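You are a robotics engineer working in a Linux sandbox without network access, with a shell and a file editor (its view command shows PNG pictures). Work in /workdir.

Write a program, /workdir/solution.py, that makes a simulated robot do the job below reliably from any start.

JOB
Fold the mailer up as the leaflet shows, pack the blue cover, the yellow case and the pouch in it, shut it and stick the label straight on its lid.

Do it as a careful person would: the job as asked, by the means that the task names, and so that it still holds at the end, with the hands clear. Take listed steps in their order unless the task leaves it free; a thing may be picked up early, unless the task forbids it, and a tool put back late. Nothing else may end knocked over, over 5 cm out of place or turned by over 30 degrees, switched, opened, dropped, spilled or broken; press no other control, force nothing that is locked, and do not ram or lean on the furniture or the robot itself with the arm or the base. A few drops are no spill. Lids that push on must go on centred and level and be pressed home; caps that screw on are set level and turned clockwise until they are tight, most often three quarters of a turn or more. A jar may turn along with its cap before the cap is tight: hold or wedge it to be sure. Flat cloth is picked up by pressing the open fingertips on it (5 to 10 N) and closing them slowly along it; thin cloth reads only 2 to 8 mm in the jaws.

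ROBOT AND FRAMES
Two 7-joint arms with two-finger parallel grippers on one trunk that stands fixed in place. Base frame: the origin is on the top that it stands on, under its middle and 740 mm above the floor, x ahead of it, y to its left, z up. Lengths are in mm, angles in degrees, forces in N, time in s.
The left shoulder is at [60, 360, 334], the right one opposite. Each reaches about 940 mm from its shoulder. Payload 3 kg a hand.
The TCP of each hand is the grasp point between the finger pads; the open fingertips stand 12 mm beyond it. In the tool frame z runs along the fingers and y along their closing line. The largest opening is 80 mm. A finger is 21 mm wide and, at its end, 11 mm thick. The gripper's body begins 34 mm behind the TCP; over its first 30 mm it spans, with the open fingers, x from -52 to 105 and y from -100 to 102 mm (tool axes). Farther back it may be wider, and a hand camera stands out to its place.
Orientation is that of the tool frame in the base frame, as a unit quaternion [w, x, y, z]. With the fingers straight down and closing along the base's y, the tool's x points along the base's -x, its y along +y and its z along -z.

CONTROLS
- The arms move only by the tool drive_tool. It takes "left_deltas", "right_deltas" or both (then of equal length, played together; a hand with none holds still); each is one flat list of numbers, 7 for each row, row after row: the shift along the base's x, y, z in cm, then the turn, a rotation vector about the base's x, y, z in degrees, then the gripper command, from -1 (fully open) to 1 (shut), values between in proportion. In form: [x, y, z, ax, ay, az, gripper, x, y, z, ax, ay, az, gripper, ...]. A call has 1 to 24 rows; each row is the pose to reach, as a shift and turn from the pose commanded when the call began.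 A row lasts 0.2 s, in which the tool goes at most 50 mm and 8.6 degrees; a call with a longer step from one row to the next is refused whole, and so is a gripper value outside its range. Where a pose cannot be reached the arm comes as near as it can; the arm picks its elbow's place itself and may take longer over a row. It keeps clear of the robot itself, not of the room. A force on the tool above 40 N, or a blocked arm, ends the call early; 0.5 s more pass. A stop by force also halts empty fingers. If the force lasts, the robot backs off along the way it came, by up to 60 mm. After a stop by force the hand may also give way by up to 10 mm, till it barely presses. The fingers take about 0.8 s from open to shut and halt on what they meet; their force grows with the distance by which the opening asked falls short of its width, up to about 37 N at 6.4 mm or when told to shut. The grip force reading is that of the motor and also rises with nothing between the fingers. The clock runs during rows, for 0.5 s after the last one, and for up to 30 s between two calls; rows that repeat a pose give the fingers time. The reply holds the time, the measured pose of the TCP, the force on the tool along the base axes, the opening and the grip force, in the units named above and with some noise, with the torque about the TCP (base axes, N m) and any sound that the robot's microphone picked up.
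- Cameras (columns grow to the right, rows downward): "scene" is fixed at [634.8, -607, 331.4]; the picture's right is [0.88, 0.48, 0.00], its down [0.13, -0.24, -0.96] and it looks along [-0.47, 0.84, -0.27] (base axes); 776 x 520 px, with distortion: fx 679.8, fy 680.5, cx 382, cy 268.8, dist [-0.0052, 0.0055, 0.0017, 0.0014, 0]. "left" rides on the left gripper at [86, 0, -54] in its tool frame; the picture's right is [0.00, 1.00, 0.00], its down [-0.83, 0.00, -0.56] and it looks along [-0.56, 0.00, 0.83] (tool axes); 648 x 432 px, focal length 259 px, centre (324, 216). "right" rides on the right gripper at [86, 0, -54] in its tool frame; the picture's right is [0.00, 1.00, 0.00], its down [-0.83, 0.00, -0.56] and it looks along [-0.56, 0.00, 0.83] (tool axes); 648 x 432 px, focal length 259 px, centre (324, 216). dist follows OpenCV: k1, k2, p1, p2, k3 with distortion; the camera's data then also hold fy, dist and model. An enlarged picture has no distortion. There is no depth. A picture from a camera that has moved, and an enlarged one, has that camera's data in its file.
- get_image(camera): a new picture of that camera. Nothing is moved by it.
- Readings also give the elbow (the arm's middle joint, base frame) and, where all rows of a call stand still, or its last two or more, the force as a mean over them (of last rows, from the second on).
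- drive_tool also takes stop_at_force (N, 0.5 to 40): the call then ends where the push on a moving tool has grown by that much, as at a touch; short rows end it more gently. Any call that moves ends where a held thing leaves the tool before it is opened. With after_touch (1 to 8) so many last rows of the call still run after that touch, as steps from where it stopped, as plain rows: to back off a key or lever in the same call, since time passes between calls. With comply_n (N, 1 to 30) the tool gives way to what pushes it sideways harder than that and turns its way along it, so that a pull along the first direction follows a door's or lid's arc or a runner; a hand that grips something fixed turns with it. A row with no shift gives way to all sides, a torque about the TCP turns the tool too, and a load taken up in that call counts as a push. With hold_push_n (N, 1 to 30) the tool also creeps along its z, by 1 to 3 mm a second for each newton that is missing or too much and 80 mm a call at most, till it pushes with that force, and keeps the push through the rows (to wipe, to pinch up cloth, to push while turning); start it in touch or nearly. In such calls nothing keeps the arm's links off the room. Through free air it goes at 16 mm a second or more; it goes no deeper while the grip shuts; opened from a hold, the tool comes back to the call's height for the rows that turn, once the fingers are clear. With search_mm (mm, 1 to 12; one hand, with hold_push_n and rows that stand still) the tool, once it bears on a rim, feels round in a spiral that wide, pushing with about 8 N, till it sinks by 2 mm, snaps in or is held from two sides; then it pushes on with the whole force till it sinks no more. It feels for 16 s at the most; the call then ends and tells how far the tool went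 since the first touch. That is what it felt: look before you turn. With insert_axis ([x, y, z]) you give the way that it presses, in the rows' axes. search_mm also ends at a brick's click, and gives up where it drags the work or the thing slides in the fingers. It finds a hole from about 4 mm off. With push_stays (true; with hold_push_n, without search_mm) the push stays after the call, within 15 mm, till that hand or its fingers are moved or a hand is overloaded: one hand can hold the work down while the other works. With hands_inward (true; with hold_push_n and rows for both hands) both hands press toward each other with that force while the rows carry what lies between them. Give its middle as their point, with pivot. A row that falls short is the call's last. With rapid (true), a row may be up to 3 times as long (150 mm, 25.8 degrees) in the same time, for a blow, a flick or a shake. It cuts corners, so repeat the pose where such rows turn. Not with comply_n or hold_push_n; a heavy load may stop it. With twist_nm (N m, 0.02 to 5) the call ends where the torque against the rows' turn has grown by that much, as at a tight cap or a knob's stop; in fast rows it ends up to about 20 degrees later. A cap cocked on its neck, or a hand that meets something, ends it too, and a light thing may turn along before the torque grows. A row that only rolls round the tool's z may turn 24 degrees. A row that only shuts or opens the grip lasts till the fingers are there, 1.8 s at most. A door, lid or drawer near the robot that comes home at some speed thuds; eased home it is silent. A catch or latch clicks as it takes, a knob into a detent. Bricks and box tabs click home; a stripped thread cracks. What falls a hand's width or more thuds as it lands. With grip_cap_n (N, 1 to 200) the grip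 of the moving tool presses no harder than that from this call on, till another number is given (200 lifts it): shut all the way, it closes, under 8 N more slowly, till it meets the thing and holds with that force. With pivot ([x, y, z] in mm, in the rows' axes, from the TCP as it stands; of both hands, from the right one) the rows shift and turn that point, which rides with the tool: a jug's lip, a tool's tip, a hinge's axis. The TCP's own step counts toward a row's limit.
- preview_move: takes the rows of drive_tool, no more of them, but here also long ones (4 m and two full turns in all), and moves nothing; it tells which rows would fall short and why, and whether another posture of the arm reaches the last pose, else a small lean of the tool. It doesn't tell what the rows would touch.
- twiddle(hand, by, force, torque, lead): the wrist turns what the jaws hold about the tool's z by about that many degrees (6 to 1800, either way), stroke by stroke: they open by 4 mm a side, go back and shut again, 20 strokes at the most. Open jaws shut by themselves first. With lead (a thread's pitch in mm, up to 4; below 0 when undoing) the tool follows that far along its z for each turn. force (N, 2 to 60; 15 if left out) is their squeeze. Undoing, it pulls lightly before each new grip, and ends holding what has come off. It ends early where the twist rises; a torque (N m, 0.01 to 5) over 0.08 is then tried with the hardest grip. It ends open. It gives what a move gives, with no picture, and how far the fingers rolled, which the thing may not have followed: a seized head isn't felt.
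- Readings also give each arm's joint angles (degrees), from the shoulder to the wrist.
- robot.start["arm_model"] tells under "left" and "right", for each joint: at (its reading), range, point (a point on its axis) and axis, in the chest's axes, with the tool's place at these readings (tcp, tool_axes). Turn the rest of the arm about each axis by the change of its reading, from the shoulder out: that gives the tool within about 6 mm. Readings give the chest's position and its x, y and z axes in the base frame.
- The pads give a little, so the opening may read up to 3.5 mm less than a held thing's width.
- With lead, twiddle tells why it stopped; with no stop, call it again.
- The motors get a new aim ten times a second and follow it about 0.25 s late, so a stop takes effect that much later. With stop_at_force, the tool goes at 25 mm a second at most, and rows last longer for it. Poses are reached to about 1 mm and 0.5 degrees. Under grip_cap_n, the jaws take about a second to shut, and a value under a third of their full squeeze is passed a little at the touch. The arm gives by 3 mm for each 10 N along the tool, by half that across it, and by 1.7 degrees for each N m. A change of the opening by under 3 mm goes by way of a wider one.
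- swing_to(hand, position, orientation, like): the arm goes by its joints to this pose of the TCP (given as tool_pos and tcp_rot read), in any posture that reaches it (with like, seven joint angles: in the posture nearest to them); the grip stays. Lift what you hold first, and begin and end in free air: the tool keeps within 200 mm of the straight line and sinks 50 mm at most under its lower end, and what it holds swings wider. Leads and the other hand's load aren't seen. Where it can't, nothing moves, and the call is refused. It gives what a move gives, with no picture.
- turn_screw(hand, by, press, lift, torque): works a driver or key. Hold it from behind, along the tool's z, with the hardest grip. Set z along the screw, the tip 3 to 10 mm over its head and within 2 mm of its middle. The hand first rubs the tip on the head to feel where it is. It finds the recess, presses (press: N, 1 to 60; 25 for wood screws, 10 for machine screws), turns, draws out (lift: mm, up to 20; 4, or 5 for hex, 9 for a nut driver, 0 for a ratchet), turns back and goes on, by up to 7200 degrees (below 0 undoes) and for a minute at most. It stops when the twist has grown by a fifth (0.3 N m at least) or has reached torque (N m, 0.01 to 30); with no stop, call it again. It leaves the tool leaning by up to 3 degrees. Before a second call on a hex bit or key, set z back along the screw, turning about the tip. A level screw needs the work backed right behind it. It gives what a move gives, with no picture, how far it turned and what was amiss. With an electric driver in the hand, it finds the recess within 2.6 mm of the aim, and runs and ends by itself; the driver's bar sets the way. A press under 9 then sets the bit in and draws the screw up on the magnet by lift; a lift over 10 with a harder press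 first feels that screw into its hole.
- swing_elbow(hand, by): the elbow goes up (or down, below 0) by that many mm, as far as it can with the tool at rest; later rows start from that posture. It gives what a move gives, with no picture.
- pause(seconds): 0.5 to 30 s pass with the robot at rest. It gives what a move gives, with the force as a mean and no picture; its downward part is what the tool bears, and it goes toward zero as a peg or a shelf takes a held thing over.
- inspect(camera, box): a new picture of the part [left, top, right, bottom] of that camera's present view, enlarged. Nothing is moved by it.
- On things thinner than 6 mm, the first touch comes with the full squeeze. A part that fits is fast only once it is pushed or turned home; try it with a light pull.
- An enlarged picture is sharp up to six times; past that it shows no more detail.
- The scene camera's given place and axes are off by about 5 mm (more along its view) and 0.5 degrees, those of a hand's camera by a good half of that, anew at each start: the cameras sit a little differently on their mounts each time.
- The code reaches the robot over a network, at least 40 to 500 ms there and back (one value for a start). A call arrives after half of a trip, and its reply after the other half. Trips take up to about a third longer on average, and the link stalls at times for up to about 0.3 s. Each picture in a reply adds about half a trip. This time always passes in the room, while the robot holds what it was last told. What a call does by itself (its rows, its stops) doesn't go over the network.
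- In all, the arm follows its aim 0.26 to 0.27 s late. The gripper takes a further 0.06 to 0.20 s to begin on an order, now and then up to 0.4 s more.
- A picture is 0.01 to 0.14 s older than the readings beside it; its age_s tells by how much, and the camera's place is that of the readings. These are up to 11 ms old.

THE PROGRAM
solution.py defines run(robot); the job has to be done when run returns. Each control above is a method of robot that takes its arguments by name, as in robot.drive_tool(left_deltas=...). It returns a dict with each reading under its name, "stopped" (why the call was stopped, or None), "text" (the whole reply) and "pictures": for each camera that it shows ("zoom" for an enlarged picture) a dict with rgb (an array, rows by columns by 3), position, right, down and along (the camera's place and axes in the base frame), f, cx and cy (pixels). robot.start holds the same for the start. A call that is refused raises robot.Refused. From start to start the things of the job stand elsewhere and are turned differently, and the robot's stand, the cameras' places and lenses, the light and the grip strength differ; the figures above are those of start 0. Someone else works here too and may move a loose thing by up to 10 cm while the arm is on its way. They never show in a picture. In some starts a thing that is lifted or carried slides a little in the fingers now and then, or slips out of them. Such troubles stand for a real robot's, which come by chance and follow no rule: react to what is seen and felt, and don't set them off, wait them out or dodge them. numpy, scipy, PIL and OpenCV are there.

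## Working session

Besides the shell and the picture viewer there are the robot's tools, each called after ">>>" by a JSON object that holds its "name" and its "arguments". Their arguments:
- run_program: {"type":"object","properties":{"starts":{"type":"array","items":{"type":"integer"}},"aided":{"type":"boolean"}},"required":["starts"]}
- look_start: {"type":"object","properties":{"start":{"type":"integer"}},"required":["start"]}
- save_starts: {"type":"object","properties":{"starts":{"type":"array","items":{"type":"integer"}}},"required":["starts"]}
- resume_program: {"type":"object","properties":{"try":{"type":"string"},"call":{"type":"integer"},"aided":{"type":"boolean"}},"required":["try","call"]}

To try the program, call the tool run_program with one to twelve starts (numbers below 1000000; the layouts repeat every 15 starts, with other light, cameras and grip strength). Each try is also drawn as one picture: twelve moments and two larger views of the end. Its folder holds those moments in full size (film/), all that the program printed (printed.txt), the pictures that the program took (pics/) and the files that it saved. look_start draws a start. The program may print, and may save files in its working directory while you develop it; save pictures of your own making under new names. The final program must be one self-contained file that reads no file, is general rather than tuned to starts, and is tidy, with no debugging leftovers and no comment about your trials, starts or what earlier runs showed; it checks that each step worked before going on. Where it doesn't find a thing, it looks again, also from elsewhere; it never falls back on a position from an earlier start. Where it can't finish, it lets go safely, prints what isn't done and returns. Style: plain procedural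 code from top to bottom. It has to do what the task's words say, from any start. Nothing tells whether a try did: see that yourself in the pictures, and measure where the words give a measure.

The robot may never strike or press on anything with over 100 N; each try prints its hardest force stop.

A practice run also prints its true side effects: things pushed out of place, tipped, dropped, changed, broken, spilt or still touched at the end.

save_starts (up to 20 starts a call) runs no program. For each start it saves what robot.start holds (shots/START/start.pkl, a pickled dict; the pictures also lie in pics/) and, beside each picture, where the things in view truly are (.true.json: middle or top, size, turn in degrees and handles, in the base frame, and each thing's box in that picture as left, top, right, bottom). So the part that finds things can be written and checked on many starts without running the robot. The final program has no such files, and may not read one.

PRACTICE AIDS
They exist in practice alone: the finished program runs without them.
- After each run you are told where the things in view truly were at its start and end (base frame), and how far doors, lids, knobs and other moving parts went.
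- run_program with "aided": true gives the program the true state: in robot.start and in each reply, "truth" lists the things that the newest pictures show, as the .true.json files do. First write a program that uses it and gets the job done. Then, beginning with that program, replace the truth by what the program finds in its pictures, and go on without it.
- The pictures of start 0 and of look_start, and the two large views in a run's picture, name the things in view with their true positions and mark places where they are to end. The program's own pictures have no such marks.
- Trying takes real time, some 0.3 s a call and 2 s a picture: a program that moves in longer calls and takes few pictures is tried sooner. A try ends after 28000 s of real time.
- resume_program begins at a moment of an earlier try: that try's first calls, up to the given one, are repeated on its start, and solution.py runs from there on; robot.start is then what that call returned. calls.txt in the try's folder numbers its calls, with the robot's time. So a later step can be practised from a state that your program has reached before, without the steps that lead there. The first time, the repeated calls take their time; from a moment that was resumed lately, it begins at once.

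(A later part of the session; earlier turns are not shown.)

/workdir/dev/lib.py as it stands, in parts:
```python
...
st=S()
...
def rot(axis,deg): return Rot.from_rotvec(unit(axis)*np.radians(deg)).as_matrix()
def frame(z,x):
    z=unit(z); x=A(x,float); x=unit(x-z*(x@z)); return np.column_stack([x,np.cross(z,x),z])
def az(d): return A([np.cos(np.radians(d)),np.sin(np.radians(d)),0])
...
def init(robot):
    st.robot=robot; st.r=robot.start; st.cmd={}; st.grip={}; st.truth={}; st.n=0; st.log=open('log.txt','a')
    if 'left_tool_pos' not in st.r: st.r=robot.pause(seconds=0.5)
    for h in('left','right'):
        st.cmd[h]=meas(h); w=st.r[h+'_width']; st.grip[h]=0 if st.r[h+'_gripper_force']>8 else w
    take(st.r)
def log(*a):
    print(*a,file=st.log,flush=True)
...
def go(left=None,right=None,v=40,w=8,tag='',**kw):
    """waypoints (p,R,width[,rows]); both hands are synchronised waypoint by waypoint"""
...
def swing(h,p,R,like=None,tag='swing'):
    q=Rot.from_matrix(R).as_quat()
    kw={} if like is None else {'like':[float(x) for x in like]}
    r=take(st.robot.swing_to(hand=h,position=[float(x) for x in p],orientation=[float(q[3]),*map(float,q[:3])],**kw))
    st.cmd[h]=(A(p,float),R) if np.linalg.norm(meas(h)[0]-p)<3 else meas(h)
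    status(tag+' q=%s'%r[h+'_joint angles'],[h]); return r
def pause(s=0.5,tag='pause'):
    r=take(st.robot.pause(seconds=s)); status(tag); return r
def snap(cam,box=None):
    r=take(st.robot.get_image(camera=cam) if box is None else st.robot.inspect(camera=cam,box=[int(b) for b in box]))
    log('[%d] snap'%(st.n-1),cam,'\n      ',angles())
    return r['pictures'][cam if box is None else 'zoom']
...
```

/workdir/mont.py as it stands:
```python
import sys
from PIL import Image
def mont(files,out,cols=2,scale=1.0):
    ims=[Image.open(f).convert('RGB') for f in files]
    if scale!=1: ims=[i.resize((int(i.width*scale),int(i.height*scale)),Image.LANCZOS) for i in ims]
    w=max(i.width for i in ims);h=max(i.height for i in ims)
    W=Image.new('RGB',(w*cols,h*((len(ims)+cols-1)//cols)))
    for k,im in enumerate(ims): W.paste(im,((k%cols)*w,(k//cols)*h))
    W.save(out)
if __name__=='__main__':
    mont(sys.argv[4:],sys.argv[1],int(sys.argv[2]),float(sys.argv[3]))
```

View /tmp/a.png

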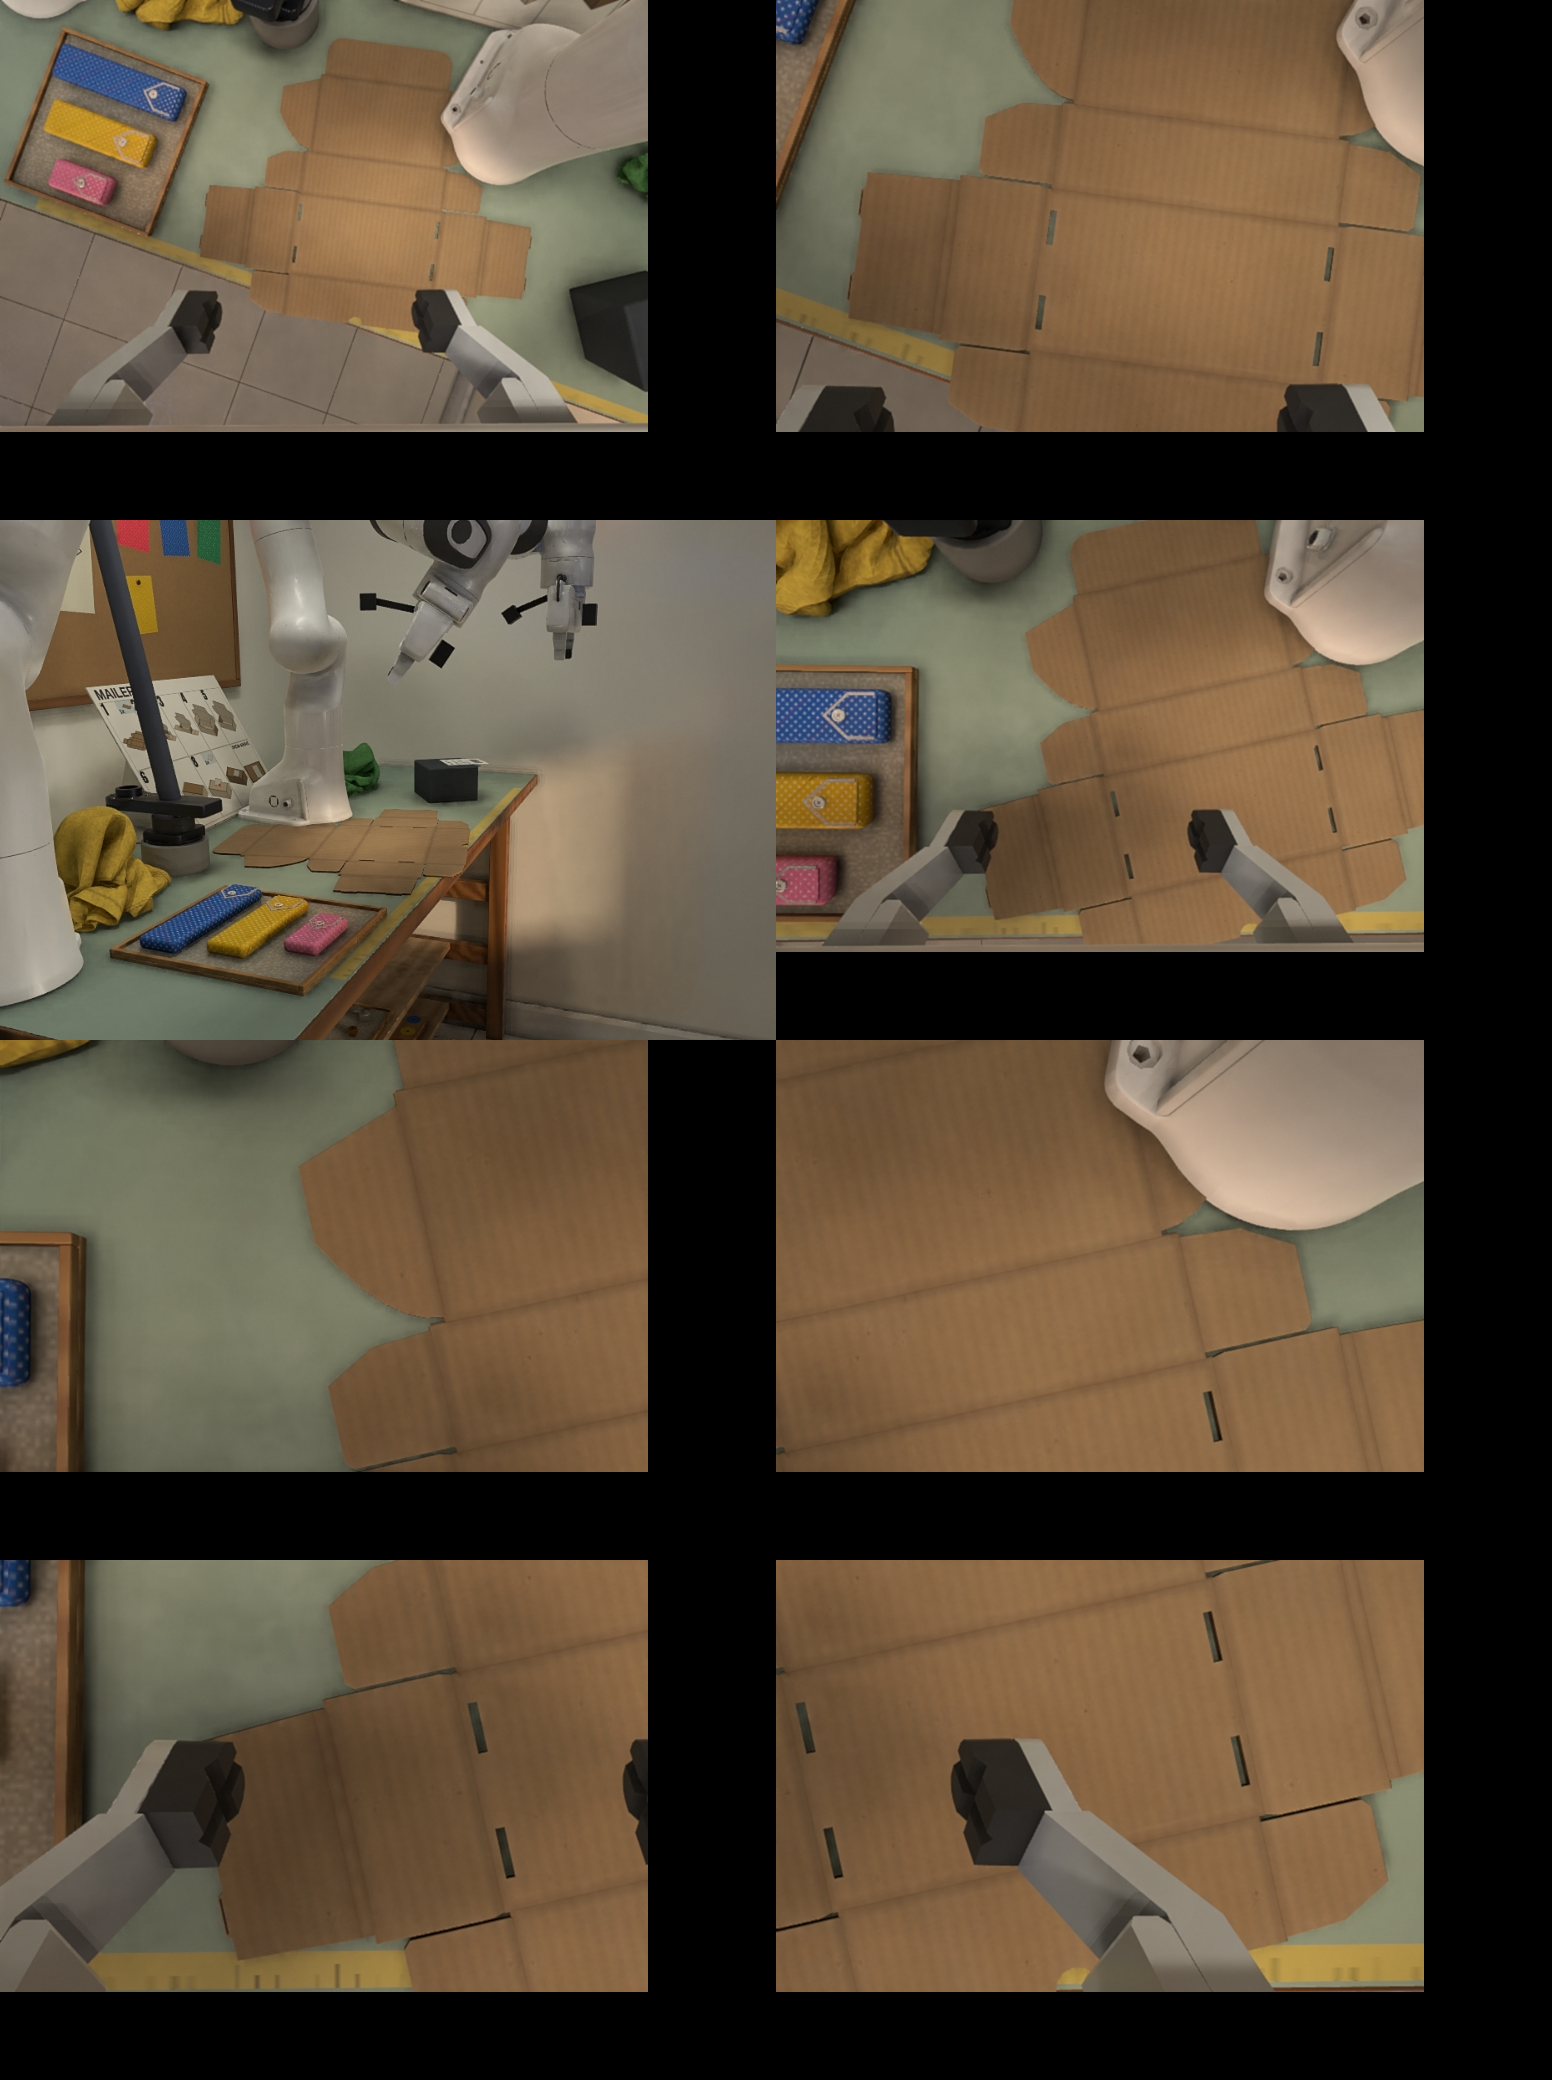

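```bash
cd /workdir; cat > dev/tools.py <<'E'
import numpy as np, json, cv2
from PIL import Image
A=np.array
def load(f):
    c=json.load(open(f[:-4]+'.json')); c['rgb']=A(Image.open(f).convert('RGB'))
    for k in('position','right','down','along'): c[k]=A(c[k])
    return c
def proj(c,P):
    d=A(P,float)-c['position']; z=d@c['along']
    return np.stack([c['cx']+c['f']*(d@c['right'])/z,c['cy']+c.get('fy',c['f'])*(d@c['down'])/z],-1)
def rect(c,o,yaw,xr,yr,s,z=3):
    X,Y=np.meshgrid(np.arange(xr[0],xr[1],1/s),np.arange(yr[1],yr[0],-1/s))
    a=np.radians(yaw)
    P=np.stack([o[0]+X*np.cos(a)-Y*np.sin(a),o[1]+X*np.sin(a)+Y*np.cos(a),X*0+z],-1)
    uv=proj(c,P).astype(np.float32)
    return cv2.remap(c['rgb'],uv[...,0]-.5,uv[...,1]-.5,cv2.INTER_CUBIC)
def grid(im,xr,yr,s,step=20):
    im=im.copy(); ov=im.copy()
    for x in range(int(np.ceil(xr[0]/step))*step,xr[1],step):
        u=int((x-xr[0])*s); cv2.line(ov,(u,0),(u,im.shape[0]),(0,0,255),1); cv2.putText(im,str(x),(u+1,10),0,.35,(255,255,0),1)
    for y in range(int(np.ceil(yr[0]/step))*step,yr[1],step):
        v=int((yr[1]-y)*s); cv2.line(ov,(0,v),(im.shape[1],v),(0,0,255),1); cv2.putText(im,str(y),(1,v-1),0,.35,(255,255,0),1)
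    return cv2.addWeighted(im,.8,ov,.2,0)
E
python3 - <<'E'
import sys; sys.path.insert(0,'dev')
from tools import *
import pickle
d='runs/004_start2/'
T=pickle.load(open(d+'truth.pkl','rb'))
a=np.radians(102); M=A([[np.cos(a),np.sin(a)],[-np.sin(a),np.cos(a)]])
for n,t in T.items():
    if 'pivot' in t:
        f=lambda p:np.round(M@(A(p[:2])-[275,225]),1)
        print(n,'c',f(t['centre']),'piv',f(t['pivot']),'h',[f(h) for h in t.get('handles',[])],t['shut_open'])
xr=(-260,260);yr=(-140,310);s=3
im=rect(load(d+'pics/002_right.png'),[275,225],102,xr,yr,s)
for f in ['003','007','008']:
    i2=rect(load(d+f'pics/{f}_zoom.png'),[275,225],102,xr,yr,s)
    m=cv2.erode((i2.sum(2)>0).astype(np.uint8),np.ones((9,9)))>0
    if f=='003': im[m]=i2[m]
Image.fromarray(grid(im,xr,yr,s)).save('/tmp/a.png')
E
```

```text
mailer right front ear c [131.5 -88.3] piv [105.4 -90.9] h [array([151.8, -84.4])] [90.0, 0.0]
mailer front wall c [  0.3 -90. ] piv [ -0.1 -58.2] h [] [90.0, 0.0]
mailer right outer wall c [140.2   0.9] piv [108.5   0.5] h [] [90.0, 0.0]
mailer right wall top c [175.    0.6] piv [171.    1.5] h [] [90.0, 0.0]
mailer right inner wall c [208.9   1.6] piv [178.1   1. ] h [array([232.4,   1.7])] [90.0, 0.0]
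mailer left outer wall c [-1.4e+02  1.0e-01] piv [-108.5   -0.5] h [] [90.0, 0.0]
mailer left front ear c [-130.5  -89.8] piv [-104.3  -91.3] h [array([-152. ,  -85.3])] [90.0, 0.0]
mailer left wall top c [-175.    -0.6] piv [-171.8   -0.3] h [] [90.0, 0.0]
mailer left back ear c [-131.3   89.3] piv [-105.4   90.9] h [array([-152.5,   85.6])] [90.0, 0.0]
mailer back wall c [-0.1 91. ] piv [-0.7 59.4] h [] [90.0, 0.0]
mailer left inner wall c [-209.7   -0.4] piv [-177.9   -0. ] h [array([-232.2,   -0.7])] [90.0, 0.0]
mailer left lid wing c [-121.2  180.1] piv [-98.1 178.3] h [array([-144.2,  192.2])] [90.0, 0.0]
mailer lid c [ -0.6 180.1] piv [ -0.5 122.8] h [] [90.0, 0.0]
mailer tuck flap c [ -0.9 265. ] piv [ -0.7 237.3] h [array([ -1.7, 285.6])] [90.0, 0.0]
```

View /tmp/a.png

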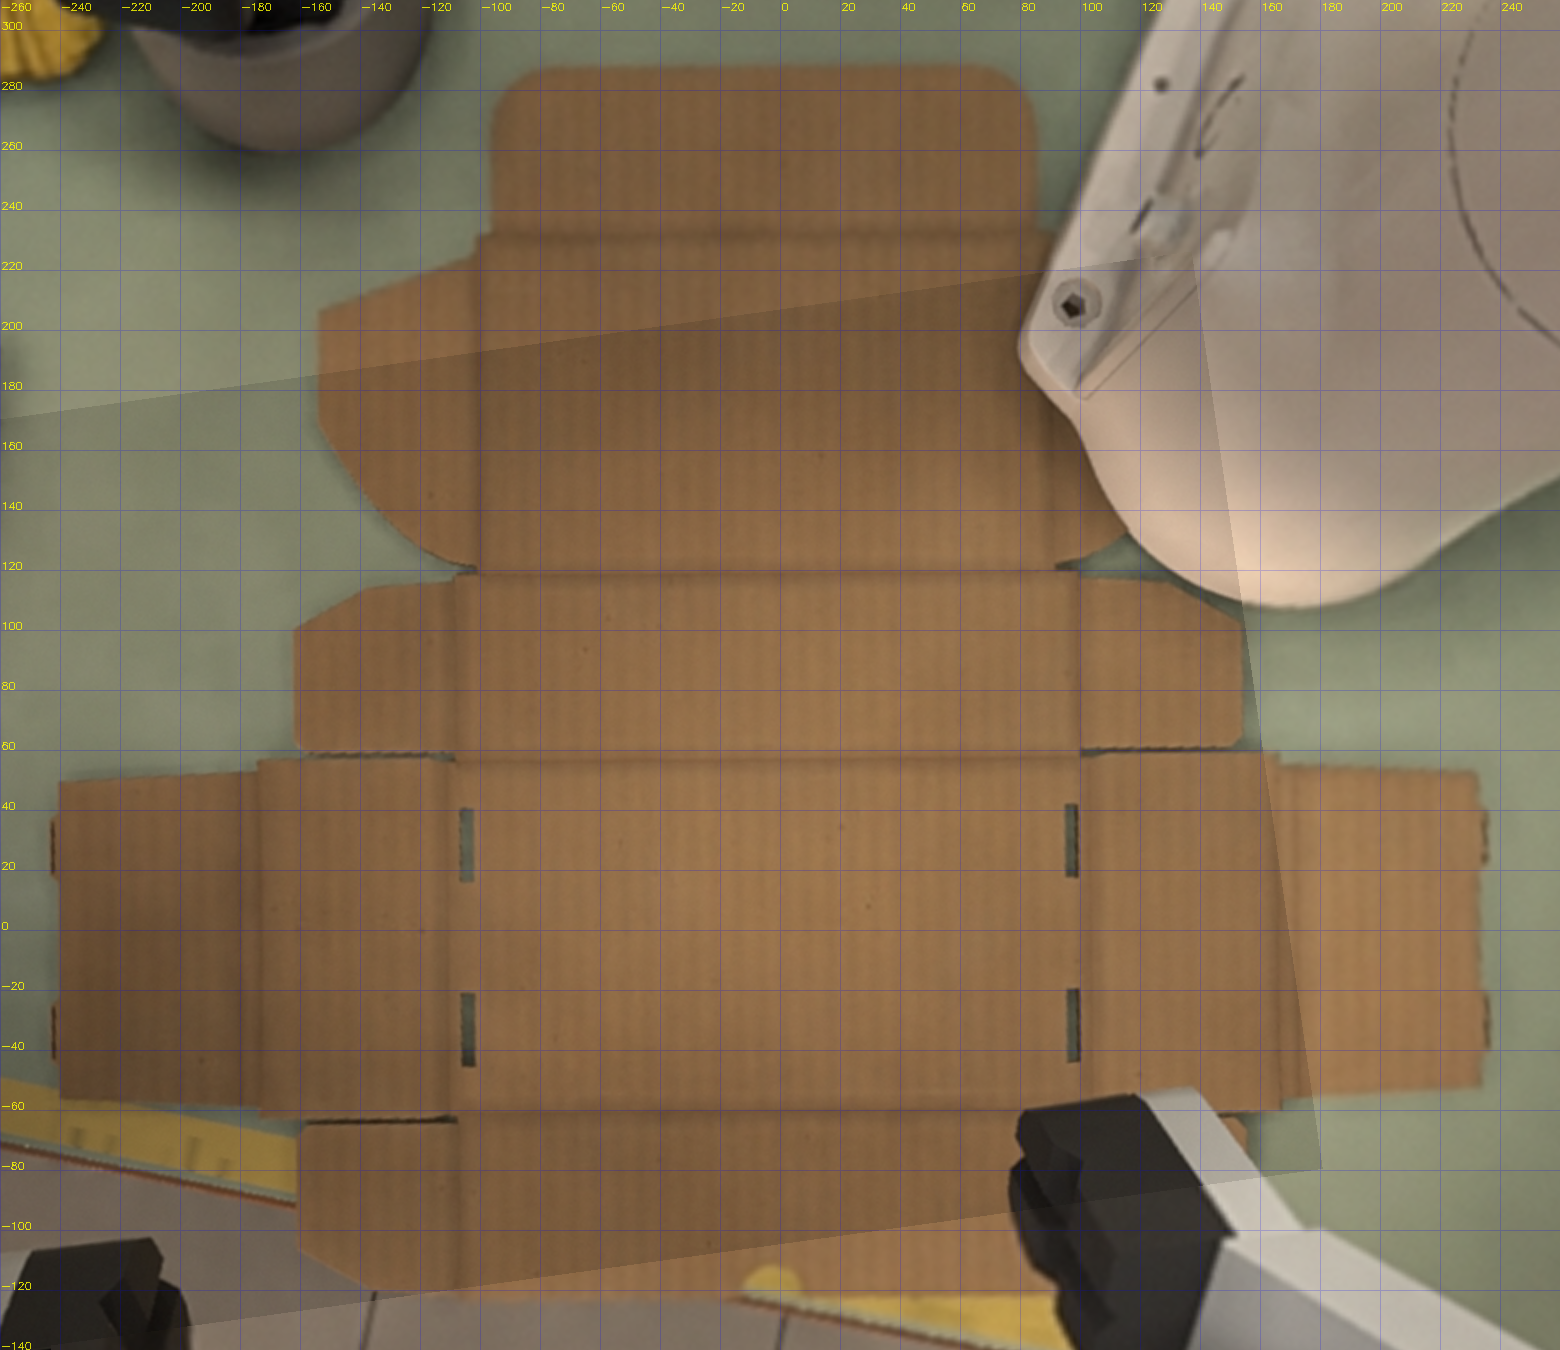

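```bash
cd /workdir
python3 - <<'E'
import sys; sys.path.insert(0,'dev')
from tools import *
ims=[]
xr=(-700,420);yr=(-250,480);s=.46
for k in range(15):
    c=load(f'shots/{k}/pics/000_scene.png')
    im=rect(c,[0,0],-90,xr,yr,s,z=0)
    im=grid(im,xr,yr,s,100); cv2.putText(im,str(k),(30,40),0,1,(255,0,0),2); ims.append(im)
Image.fromarray(np.vstack([np.hstack(ims[i:i+3]) for i in range(0,15,3)])).save('/tmp/a.png')
E
```

```text
(no output)
```

View /tmp/a.png

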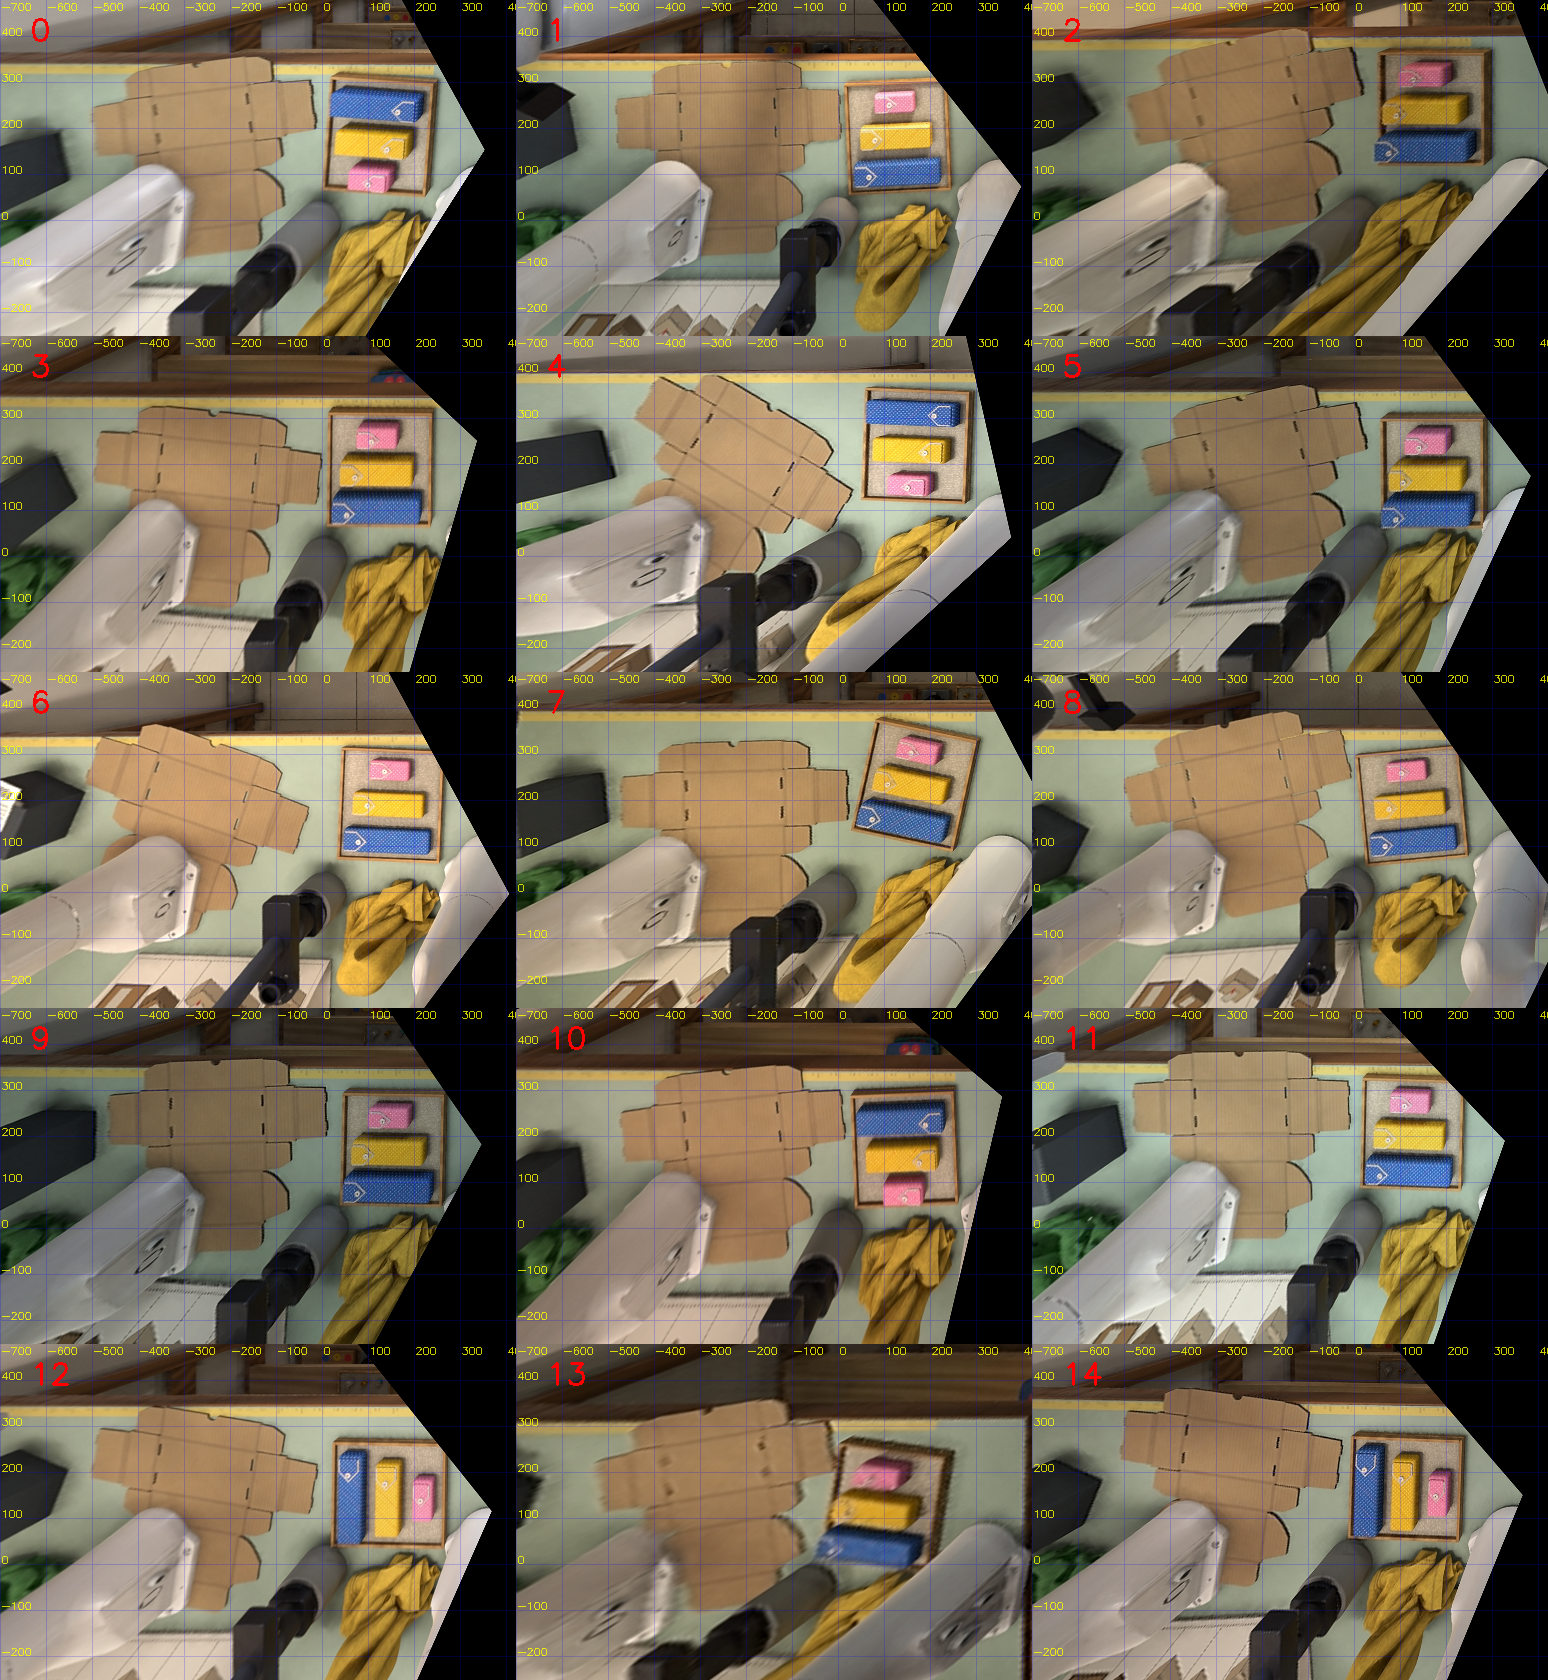

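```bash
cd /workdir
cat > dev/kin.py <<'E'
import numpy as np, pickle
from scipy.spatial.transform import Rotation as Rot
A=np.array
MODEL=pickle.load(open('/workdir/shots/0/start.pkl','rb'))['arm_model']
CH=A([0,0,334.])
def rod(a,t):
    K=A([[0,-a[2],a[1]],[a[2],0,-a[0]],[-a[1],a[0],0]]); return np.eye(3)+np.sin(t)*K+(1-np.cos(t))*K@K
def fk(h,q):
    m=MODEL[h]; R=np.eye(3); t=np.zeros(3); P=[];W=[]
    for i in range(7):
        p=A(m['point'][i]); a=A(m['axis'][i]); a=a/np.linalg.norm(a)
        P.append(R@p+t+CH); W.append(R@a)
        Q=rod(a,np.radians(q[i]-m['at'][i])); t=t+R@(p-Q@p); R=R@Q
    return R@A(m['tcp'])+t+CH,R@A(m['tool_axes']).T,A(P),A(W)
def ik(h,p,R,q0,it=80,center=0.05):
    rg=A(MODEL[h]['range']); q=A(q0,float); mid=rg.mean(1); half=(rg[:,1]-rg[:,0])/2
    for k in range(it):
        t,Q,P,W=fk(h,q)
        e=np.r_[(p-t)/300,Rot.from_matrix(R@Q.T).as_rotvec()]
        J=np.vstack([np.cross(W,t-P).T/300,W.T])
        Ji=J.T@np.linalg.inv(J@J.T+1e-4*np.eye(6))
        u=(q-mid)/half
        d=Ji@e-(np.eye(7)-Ji@J)@(center*u**3*(k<it-10)*3)
        d*=min(1,0.3/max(1e-9,abs(d).max()))
        q=np.clip(q+np.degrees(d),rg[:,0],rg[:,1])
        if center==0 and np.linalg.norm(e)<1e-4: break
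    t,Q,P,W=fk(h,q)
    err=np.linalg.norm(p-t)+np.degrees(Rot.from_matrix(R@Q.T).magnitude())*3
    return q,err,np.minimum(q-rg[:,0],rg[:,1]-q).min()
def solutions(h,p,R,n=12,seed=0):
    rg=A(MODEL[h]['range']); r=np.random.default_rng(seed); out=[]
    for k in range(n):
        q0=A([r.uniform(-60,100),r.uniform(-30,60),r.uniform(-40,40),r.uniform(80,160),r.uniform(-120,120),r.uniform(0,150),r.uniform(-190,100)])
        q,e,m=ik(h,A(p,float),R,q0)
        if e<1 and not any(abs(q-o[0]).max()<25 for o in out): out.append((np.round(q),round(m)))
    return sorted(out,key=lambda o:-o[1])
E
python3 - <<'E'
import sys; sys.path.insert(0,'dev')
from lib import *; from kin import *
for h in('left','right'):
  for sx in (1,-1):
    for a in (0,45,90,125):
        R=rot([0,-1,0],a)@frame([-1,0,0],[0,sx,0]); p=A([313,264,1.5])+rot([0,-1,0],a)@A([53,0,0])
        print(h,sx,a,solutions(h,p,R)[:2])
E
```

```text
left 1 0 [(array([ 17.,  60.,  -7., 101.,  14., 110., -91.]), 39)]
left 1 45 [(array([ 37.,  25., -22., 140.,  21.,  63., -94.]), 34), (array([  3.,  23.,  10., 141.,   6.,  60., -82.]), 33)]
left 1 90 [(array([-14.,   5.,  21., 174., -45.,   2., -38.]), 0)]
left 1 125 [(array([ -24.,  -64.,  135.,  172.,  155.,   27., -124.]), 2)]
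left -1 0 [(array([ 40.,  67., -30.,  99.,  27., 117.,  73.]), 32)]
left -1 45 [(array([ 56.,  30., -39., 139.,  30.,  67.,  78.]), 35)]
left -1 90 [(array([  55.,   21.,  -47.,  153., -126.,  -19., -132.]), 14), (array([ -75.,   26.,   71.,  168.,  -84.,   25., -193.]), 6)]
left -1 125 [(array([-33., -57., 130., 171., 161.,  23.,  36.]), 3)]
right 1 0 []
right 1 45 [(array([  26.,   83.,   58.,   58.,  -22.,   83., -205.]), 4)]
right 1 90 [(array([  27.,   60.,   50.,   93.,  -54.,   54., -173.]), 36)]
right 1 125 [(array([  54.,   47.,   26.,  100.,  -75.,   54., -142.]), 52)]
right -1 0 []
right -1 45 [(array([ 53.,  67.,   4.,  58.,  32.,  85., -46.]), 32)]
right -1 90 [(array([ 62.,  44.,   6.,  97.,  -7.,  40., -18.]), 55)]
right -1 125 [(array([ 70.,  44.,   6., 101., -62.,  44.,  34.]), 55)]
```

```bash
cd /workdir; python3 - <<'E'
import sys; sys.path.insert(0,'dev')
from lib import *; from kin import *
for h in('right',):
  for sx in (1,-1):
   for b in (30,):
    for a in (0,45,90,125):
        R=rot([0,-1,0],a)@frame(az(180-b),[0,sx,0]); p=A([313,190,1.5])+rot([0,-1,0],a)@A([53,0,0])
        print(h,sx,b,a,solutions(h,p,R)[:2])
E
cat >> dev/lib.py <<'E'
def mframe():
    m=st.truth['mailer']; o=A([m['centre'][0],m['centre'][1],0.]); M=rot([0,0,1],m['yaw']); return o,M
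def arc(p,R,c,ax,a0,a1,step=6):
    n=max(1,int(np.ceil(abs(a1-a0)/step)))
    return [(c+rot(ax,a)@(p-c),rot(ax,a)@R,None,1) for a in np.linspace(a0,a1,n+1)[1:]]
def moment(h): 
    return np.round(st.r[h+'_moment'],2).tolist()
E
```

```text
right 1 30 0 []
right 1 30 45 [(array([ 57.,  45.,  -7., 103.,  72.,  62., 101.]), 18), (array([ -10.,   88.,   66.,  106.,  -36.,   40., -199.]), 10)]
right 1 30 90 [(array([  14.,   51.,   41.,  117.,  -90.,    7., -145.]), 40), (array([ 62.,  35.,   9., 117.,  89.,   6.,  71.]), 39)]
right 1 30 125 [(array([  38.,   38.,   30.,  122., -132.,   34.,  -99.]), 32), (array([131.,  64., -52., 113., 147.,   9.,  45.]), 17)]
right -1 30 0 [(array([ 35.,  74.,   9.,  72.,  66.,  96., -55.]), 25)]
right -1 30 45 [(array([ 43.,  45.,   9., 104.,  62.,  55., -76.]), 54), (array([ 18.,  53.,  37., 106.,  37.,  41., -64.]), 46)]
right -1 30 90 [(array([  61.,   35.,    9.,  117.,   88.,    5., -109.]), 38), (array([ 34.,  40.,  21., 125., -44.,  -9.,   3.]), 24)]
right -1 30 125 [(array([  19.,   48.,   49.,  125., -134.,   45.,   70.]), 30), (array([ 137.,   70.,  -56.,  116.,  139.,   14., -120.]), 25)]
```

```bash
cd /workdir; cat > solution.py <<'E'
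import sys; sys.path.insert(0,'/workdir/dev')
from lib import *
def run(robot):
    init(robot)
    o,M=mframe(); X,Y,Z=M.T
    R=frame(Y*np.cos(.52)+X*np.sin(.52),-X); p=o-70*X-114*Y+1.5*Z
    swing('right',p-60*R[:,2]+A([60,0,150]),R,like=[35,70,9,72,66,96,-55])
    go(right=[(p-60*R[:,2],R,30)])
    go(right=[(p,R,30)],v=15,stop_at_force=5)
    snap('right')
    go(right=[(None,None,0,5)]); pause()
    c=o-59*Y+1.5*Z; ax=-X
    a0=0
    for a in (15,30,45,60):
        go(right=arc(p,R,c,ax,a0,a),tag='a%d'%a); pause(1); log(moment('right')); a0=a
    snap('scene')
    p1,R1=st.cmd['right']
    go(right=[(None,None,70,4)]); 
    go(right=[(p1-40*R1[:,2],None,70)]); pause(1); pause(5)
    snap('scene')
E
```

```text
(no output)
```

>>> {"name": "run_program", "arguments": {"starts": [11], "aided": true}}

```text
start 11: the program ran to its end; ended at 32 s after 20 calls; force stops 0; side effects: none; picture: runs/005_start11/film.png
truly, at the start (base frame, mm): mailer middle [254.0, 264.0, 2.0], turned 91.0 degrees; blue cover middle [135.0, -120.0, 14.0], turned 88.0 degrees; mailer inside top [250.0, 263.0, 3.0], turned 91.0 degrees; yellow case middle [212.0, -122.0, 14.0], turned 88.0 degrees; pouch middle [285.0, -124.0, 14.0], turned 88.0 degrees; label middle [233.0, 601.0, 75.0], turned 101.0 degrees; mailer right front ear middle [341.0, 397.0, 2.0], turned to -0.0 degrees (shut 90.0, open 0.0); mailer right inner wall middle [250.0, 473.0, 2.0], turned to 0.0 degrees (shut 90.0, open 0.0); mailer right wall top middle [251.0, 438.0, 2.0], turned to 0.0 degrees (shut 90.0, open 0.0); mailer right outer wall middle [251.0, 403.0, 2.0], turned to -0.0 degrees (shut 90.0, open 0.0); mailer front wall middle [345.0, 265.0, 2.0], turned to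 -0.0 degrees (shut 90.0, open 0.0); label feeder middle [196.0, 594.0, 38.0], turned 101.0 degrees; mailer left front ear middle [346.0, 134.0, 2.0], turned to -0.0 degrees (shut 90.0, open 0.0); mailer right back ear middle [162.0, 393.0, 2.0], turned to 0.0 degrees (shut 90.0, open 0.0)
truly, at the end (base frame, mm): mailer middle [231.0, 265.0, 2.0], turned 89.0 degrees; blue cover middle [135.0, -120.0, 14.0], turned 88.0 degrees; mailer inside top [227.0, 265.0, 3.0], turned 89.0 degrees; yellow case middle [212.0, -122.0, 14.0], turned 88.0 degrees; pouch middle [285.0, -124.0, 14.0], turned 88.0 degrees; label middle [233.0, 601.0, 75.0], turned 101.0 degrees; mailer left front ear middle [315.0, 133.0, 16.0], turned to 0.0 degrees (shut 90.0, open 0.0); mailer front wall middle [318.0, 264.0, 16.0], turned to 28.2 degrees (shut 90.0, open 0.0); mailer left outer wall middle [230.0, 125.0, 2.0], turned to 0.0 degrees (shut 90.0, open 0.0); mailer left wall top middle [229.0, 90.0, 2.0], turned to -0.0 degrees (shut 90.0, open 0.0); mailer left inner wall middle [229.0, 56.0, 2.0], turned to -0.0 degrees (shut 90.0, open 0.0); mailer right front ear middle [318.0, 395.0, 16.0], turned to 0.0 degrees (shut 90.0, open 0.0); mailer left back ear middle [141.0, 135.0, 2.0], turned to 0.2 degrees (shut 90.0, open 0.0); mailer back wall middle [141.0, 266.0, 2.0], turned to -0.0 degrees (shut 90.0, open 0.0); mailer right outer wall middle [233.0, 405.0, 2.0], turned to 0.0 degrees (shut 90.0, open 0.0); mailer right wall top middle [233.0, 440.0, 2.0], turned to -0.0 degrees (shut 90.0, open 0.0)
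truly, parts that move: mailer right front ear turns from 90 (shut) to 0 (open) degrees: -0 at the start, -0 to -0 on the way, 0 at the end; mailer right inner wall turns from 90 (shut) to 0 (open) degrees: 0 at the start, 0 to 0 on the way, -0 at the end; mailer right wall top turns from 90 (shut) to 0 (open) degrees: 0 at the start, 0 to 0 on the way, -0 at the end; mailer right outer wall turns from 90 (shut) to 0 (open) degrees: -0 at the start, -0 to -0 on the way, 0 at the end; mailer front wall turns from 90 (shut) to 0 (open) degrees: -0 at the start, -0.4 to 57.6 on the way, 28.2 at the end; mailer left front ear turns from 90 (shut) to 0 (open) degrees: -0 at the start, -0 to -0 on the way, 0 at the end; mailer right back ear turns from 90 (shut) to 0 (open) degrees: 0 at the start, 0 to 0 on the way, 0 at the end; mailer left outer wall turns from 90 (shut) to 0 (open) degrees: -0 at the start, -0 to 0.2 on the way, 0 at the end
```

```bash
cd /workdir; cat > show.sh <<'E'
#!/bin/bash
# show.sh [scale] [cols]: log and montage of the newest run
cd /workdir; d=${D:-$(ls -d runs/* | tail -1)}; echo $d; [ -z "$NOLOG" ] && cat $d/log.txt | tail -${N:-200}; tail -5 $d/printed.txt
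python3 mont.py /tmp/a.png ${2:-3} ${1:-0.66} $(ls $d/pics/*.png | grep -v '/000_' | tail -${P:-12})
E
chmod +x show.sh; ./show.sh
```

```text
runs/005_start11
[1 t3] swing q=[27.5, 68.8, 9.7, 59.0, 64.1, 108.7, -39.3] | R [482.0, 166.4, 150.9] F[-0.6, 0.0, -0.3] w80.0  
       M[254, 264, 2] y91 t0 fw=-0 lbe=0 lfe=-0 liw=0 low=-0 lwt=0 rfe=-0 riw=0 row=-0 rwt=0
[2 t4]  | R [423.1, 166.4, 2.7] F[0.3, 0.0, 0.3] w29.9  
       M[254, 264, 2] y91 t0 bw=-0 fw=-0 lbe=0 lfe=-0 liw=0 low=-0 lwt=0 rfe=-0 row=-0 rwt=0
[3 t7]  | R [369.2, 196.1, 1.3] F[0.4, 0.0, 0.1] w29.9  
       M[254, 264, 2] y91 t0 bw=-0 fw=-0 lbe=0 lfe=-0 liw=0 low=-0 lwt=0 rfe=-0 row=-0 rwt=0
[4] snap right 
       M[254, 264, 2] y91 t0 bw=-0 fw=-0 lbe=0 lfe=-0 liw=0 low=-0 lwt=0 rfe=-0 row=-0 rwt=0
[5 t9]  | R [369.3, 196.0, 1.4] F[-0.0, 0.1, 0.6] w2.6  
       M[254, 264, 2] y91 t0 bw=0 fw=-0 lbe=0 lfe=0 liw=0 low=-0 lwt=0 rfe=0 row=-0 rwt=-0
[6 t10] pause | L [449.7, 481.0, 300.9] F[-0.0, 0.1, 0.1] w79.8 | R [369.3, 196.0, 1.4] F[0.3, 0.2, 0.9] w2.6  
       M[254, 264, 2] y91 t0 bw=0 fw=-0 lbe=0 lfe=0 liw=0 low=-0 lwt=0 rfe=0 row=-0 rwt=-0
[7 t12] a15 | R [368.0, 195.3, 16.6] F[0.3, 1.0, 2.4] w2.5  
       M[255, 264, 3] y91 t1 bw=1 fw=12 lbe=0 lfe=0 liw=0 low=0 lwt=0 rfe=0 row=0 rwt=-0
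[8 t13] pause | L [449.7, 481.0, 300.9] F[0.2, 0.1, 0.1] w79.8 | R [368.0, 195.3, 16.6] F[0.4, 0.6, 1.7] w2.5  
       M[255, 264, 3] y91 t1 bw=1 fw=12 lbe=0 lfe=0 liw=0 low=0 lwt=0 rfe=0 row=0 rwt=-0
[0.07, 0.28, -0.18]
[9 t14] a30 | R [362.3, 195.8, 29.8] F[-0.3, -0.4, 2.1] w2.5  
       M[254, 264, 3] y91 t2 bw=2 fw=26 lbe=0 lfe=0 liw=0 low=0 lwt=0 rfe=0 row=0 rwt=-0
[10 t16] pause | L [449.7, 481.1, 300.9] F[-0.2, -0.0, 0.0] w79.8 | R [362.4, 195.8, 29.2] F[0.1, 0.3, 2.2] w2.5  
       M[254, 264, 3] y91 t1 bw=1 fw=26 lbe=0 lfe=0 liw=-0 low=0 lwt=-0 rfe=0 row=0 rwt=-0
[-0.03, 0.39, -0.01]
[11 t17] a45 | R [353.3, 195.9, 41.0] F[0.4, -0.2, 2.1] w2.5  
       M[253, 264, 3] y91 t1 bw=1 fw=41 lbe=0 lfe=0 liw=-0 low=0 lwt=-0 rfe=0 row=0 rwt=-0
[12 t18] pause | L [449.7, 481.0, 300.9] F[-0.1, 0.0, -0.2] w79.8 | R [353.2, 196.0, 40.9] F[0.2, -0.2, 1.8] w2.5  
       M[253, 264, 3] y91 t1 bw=1 fw=42 lbe=0 lfe=0 liw=-0 low=0 lwt=-0 rfe=0 row=0 rwt=-0
[0.11, 0.33, -0.03]
[13 t20] a60 | R [342.2, 195.1, 49.6] F[0.3, 0.0, 1.7] w2.5  
       M[253, 264, 3] y91 t1 bw=1 fw=57 lbe=0 lfe=0 liw=-0 low=0 lwt=-0 rfe=0 row=0 rwt=-0
[14 t21] pause | L [449.6, 481.1, 300.9] F[-0.1, 0.3, -0.0] w79.8 | R [341.8, 195.1, 49.3] F[0.5, -0.0, 1.8] w2.5  
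       M[253, 264, 2] y91 t1 bw=1 fw=58 lbe=0 lfe=0 liw=-0 low=0 lwt=-0 rfe=0 row=0 rwt=-0
[-0.02, 0.27, -0.1]
[15] snap scene 
       M[253, 264, 2] y91 t1 bw=1 fw=58 lbe=0 lfe=0 liw=-0 llw=0 low=0 lwt=-0 l=0 rfe=0 riw=-0
[16 t24]  | R [341.7, 194.7, 48.8] F[0.2, 0.1, -0.1] w70.2  
       M[231, 265, 2] y89 t0 bw=-0 fw=28 lbe=0 lfe=0 liw=-0 llw=0 low=0 lwt=-0 l=0 rfe=0
[17 t24]  | R [358.0, 176.8, 79.7] F[0.1, -0.1, -0.7] w70.2  
       M[231, 265, 2] y89 t0 bw=-0 fw=28 lbe=0 lfe=0 liw=-0 llw=0 low=0 lwt=-0 l=0 rfe=0
[18 t26] pause | L [449.5, 481.4, 300.9] F[0.2, -0.1, 0.0] w79.8 | R [359.0, 177.4, 80.7] F[0.1, -0.1, 0.1] w70.2  
       M[231, 265, 2] y89 t0 bw=-0 fw=28 lbe=0 lfe=0 liw=-0 llw=0 low=0 lwt=-0 l=0 rfe=0
[19 t32] pause | L [449.5, 481.4, 300.9] F[0.1, 0.1, -0.1] w79.8 | R [359.0, 177.4, 80.7] F[-0.1, 0.0, 0.0] w70.2  
       M[231, 265, 2] y89 t0 bw=-0 fw=28 lbe=0 lfe=0 liw=-0 llw=0 low=0 lwt=-0 l=0 rfe=0
[20] snap scene 
       M[231, 265, 2] y89 t0 bw=-0 fw=28 lbe=0 lfe=0 liw=-0 llw=0 low=0 lwt=-0 l=0 rfe=0
```

View /tmp/a.png

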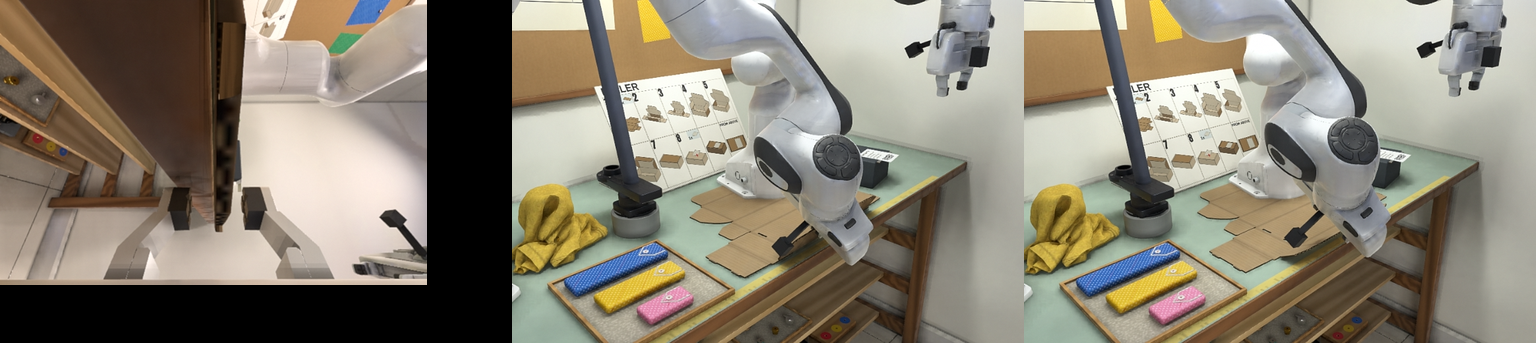

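```bash
cd /workdir; cat > solution.py <<'E'
import sys; sys.path.insert(0,'/workdir/dev')
from lib import *
def run(robot):
    init(robot)
    o,M=mframe(); X,Y,Z=M.T
    p,R=st.cmd['right']
    go(right=[(p+A([0,0,40]),R,0)],v=10); pause(1); log(moment('right')); snap('scene')
    go(right=[(p+A([0,0,120]),R,0)],v=10); pause(1); log(moment('right')); snap('scene')
    go(right=[(p,R,0)],v=20)
    c=o-59*Y+1.5*Z; ax=-X
    a0=0
    for a in (60,90,110,125):
        go(right=arc(p,R,c,ax,a0,a),tag='a%d'%a); pause(1); log(moment('right')); a0=a
    snap('scene')
    for a in (115,105,95,85,75,65):
        go(right=arc(p,R,c,ax,a0,a),tag='a%d'%a); pause(1); log(moment('right')); a0=a
E
```

```text
(no output)
```

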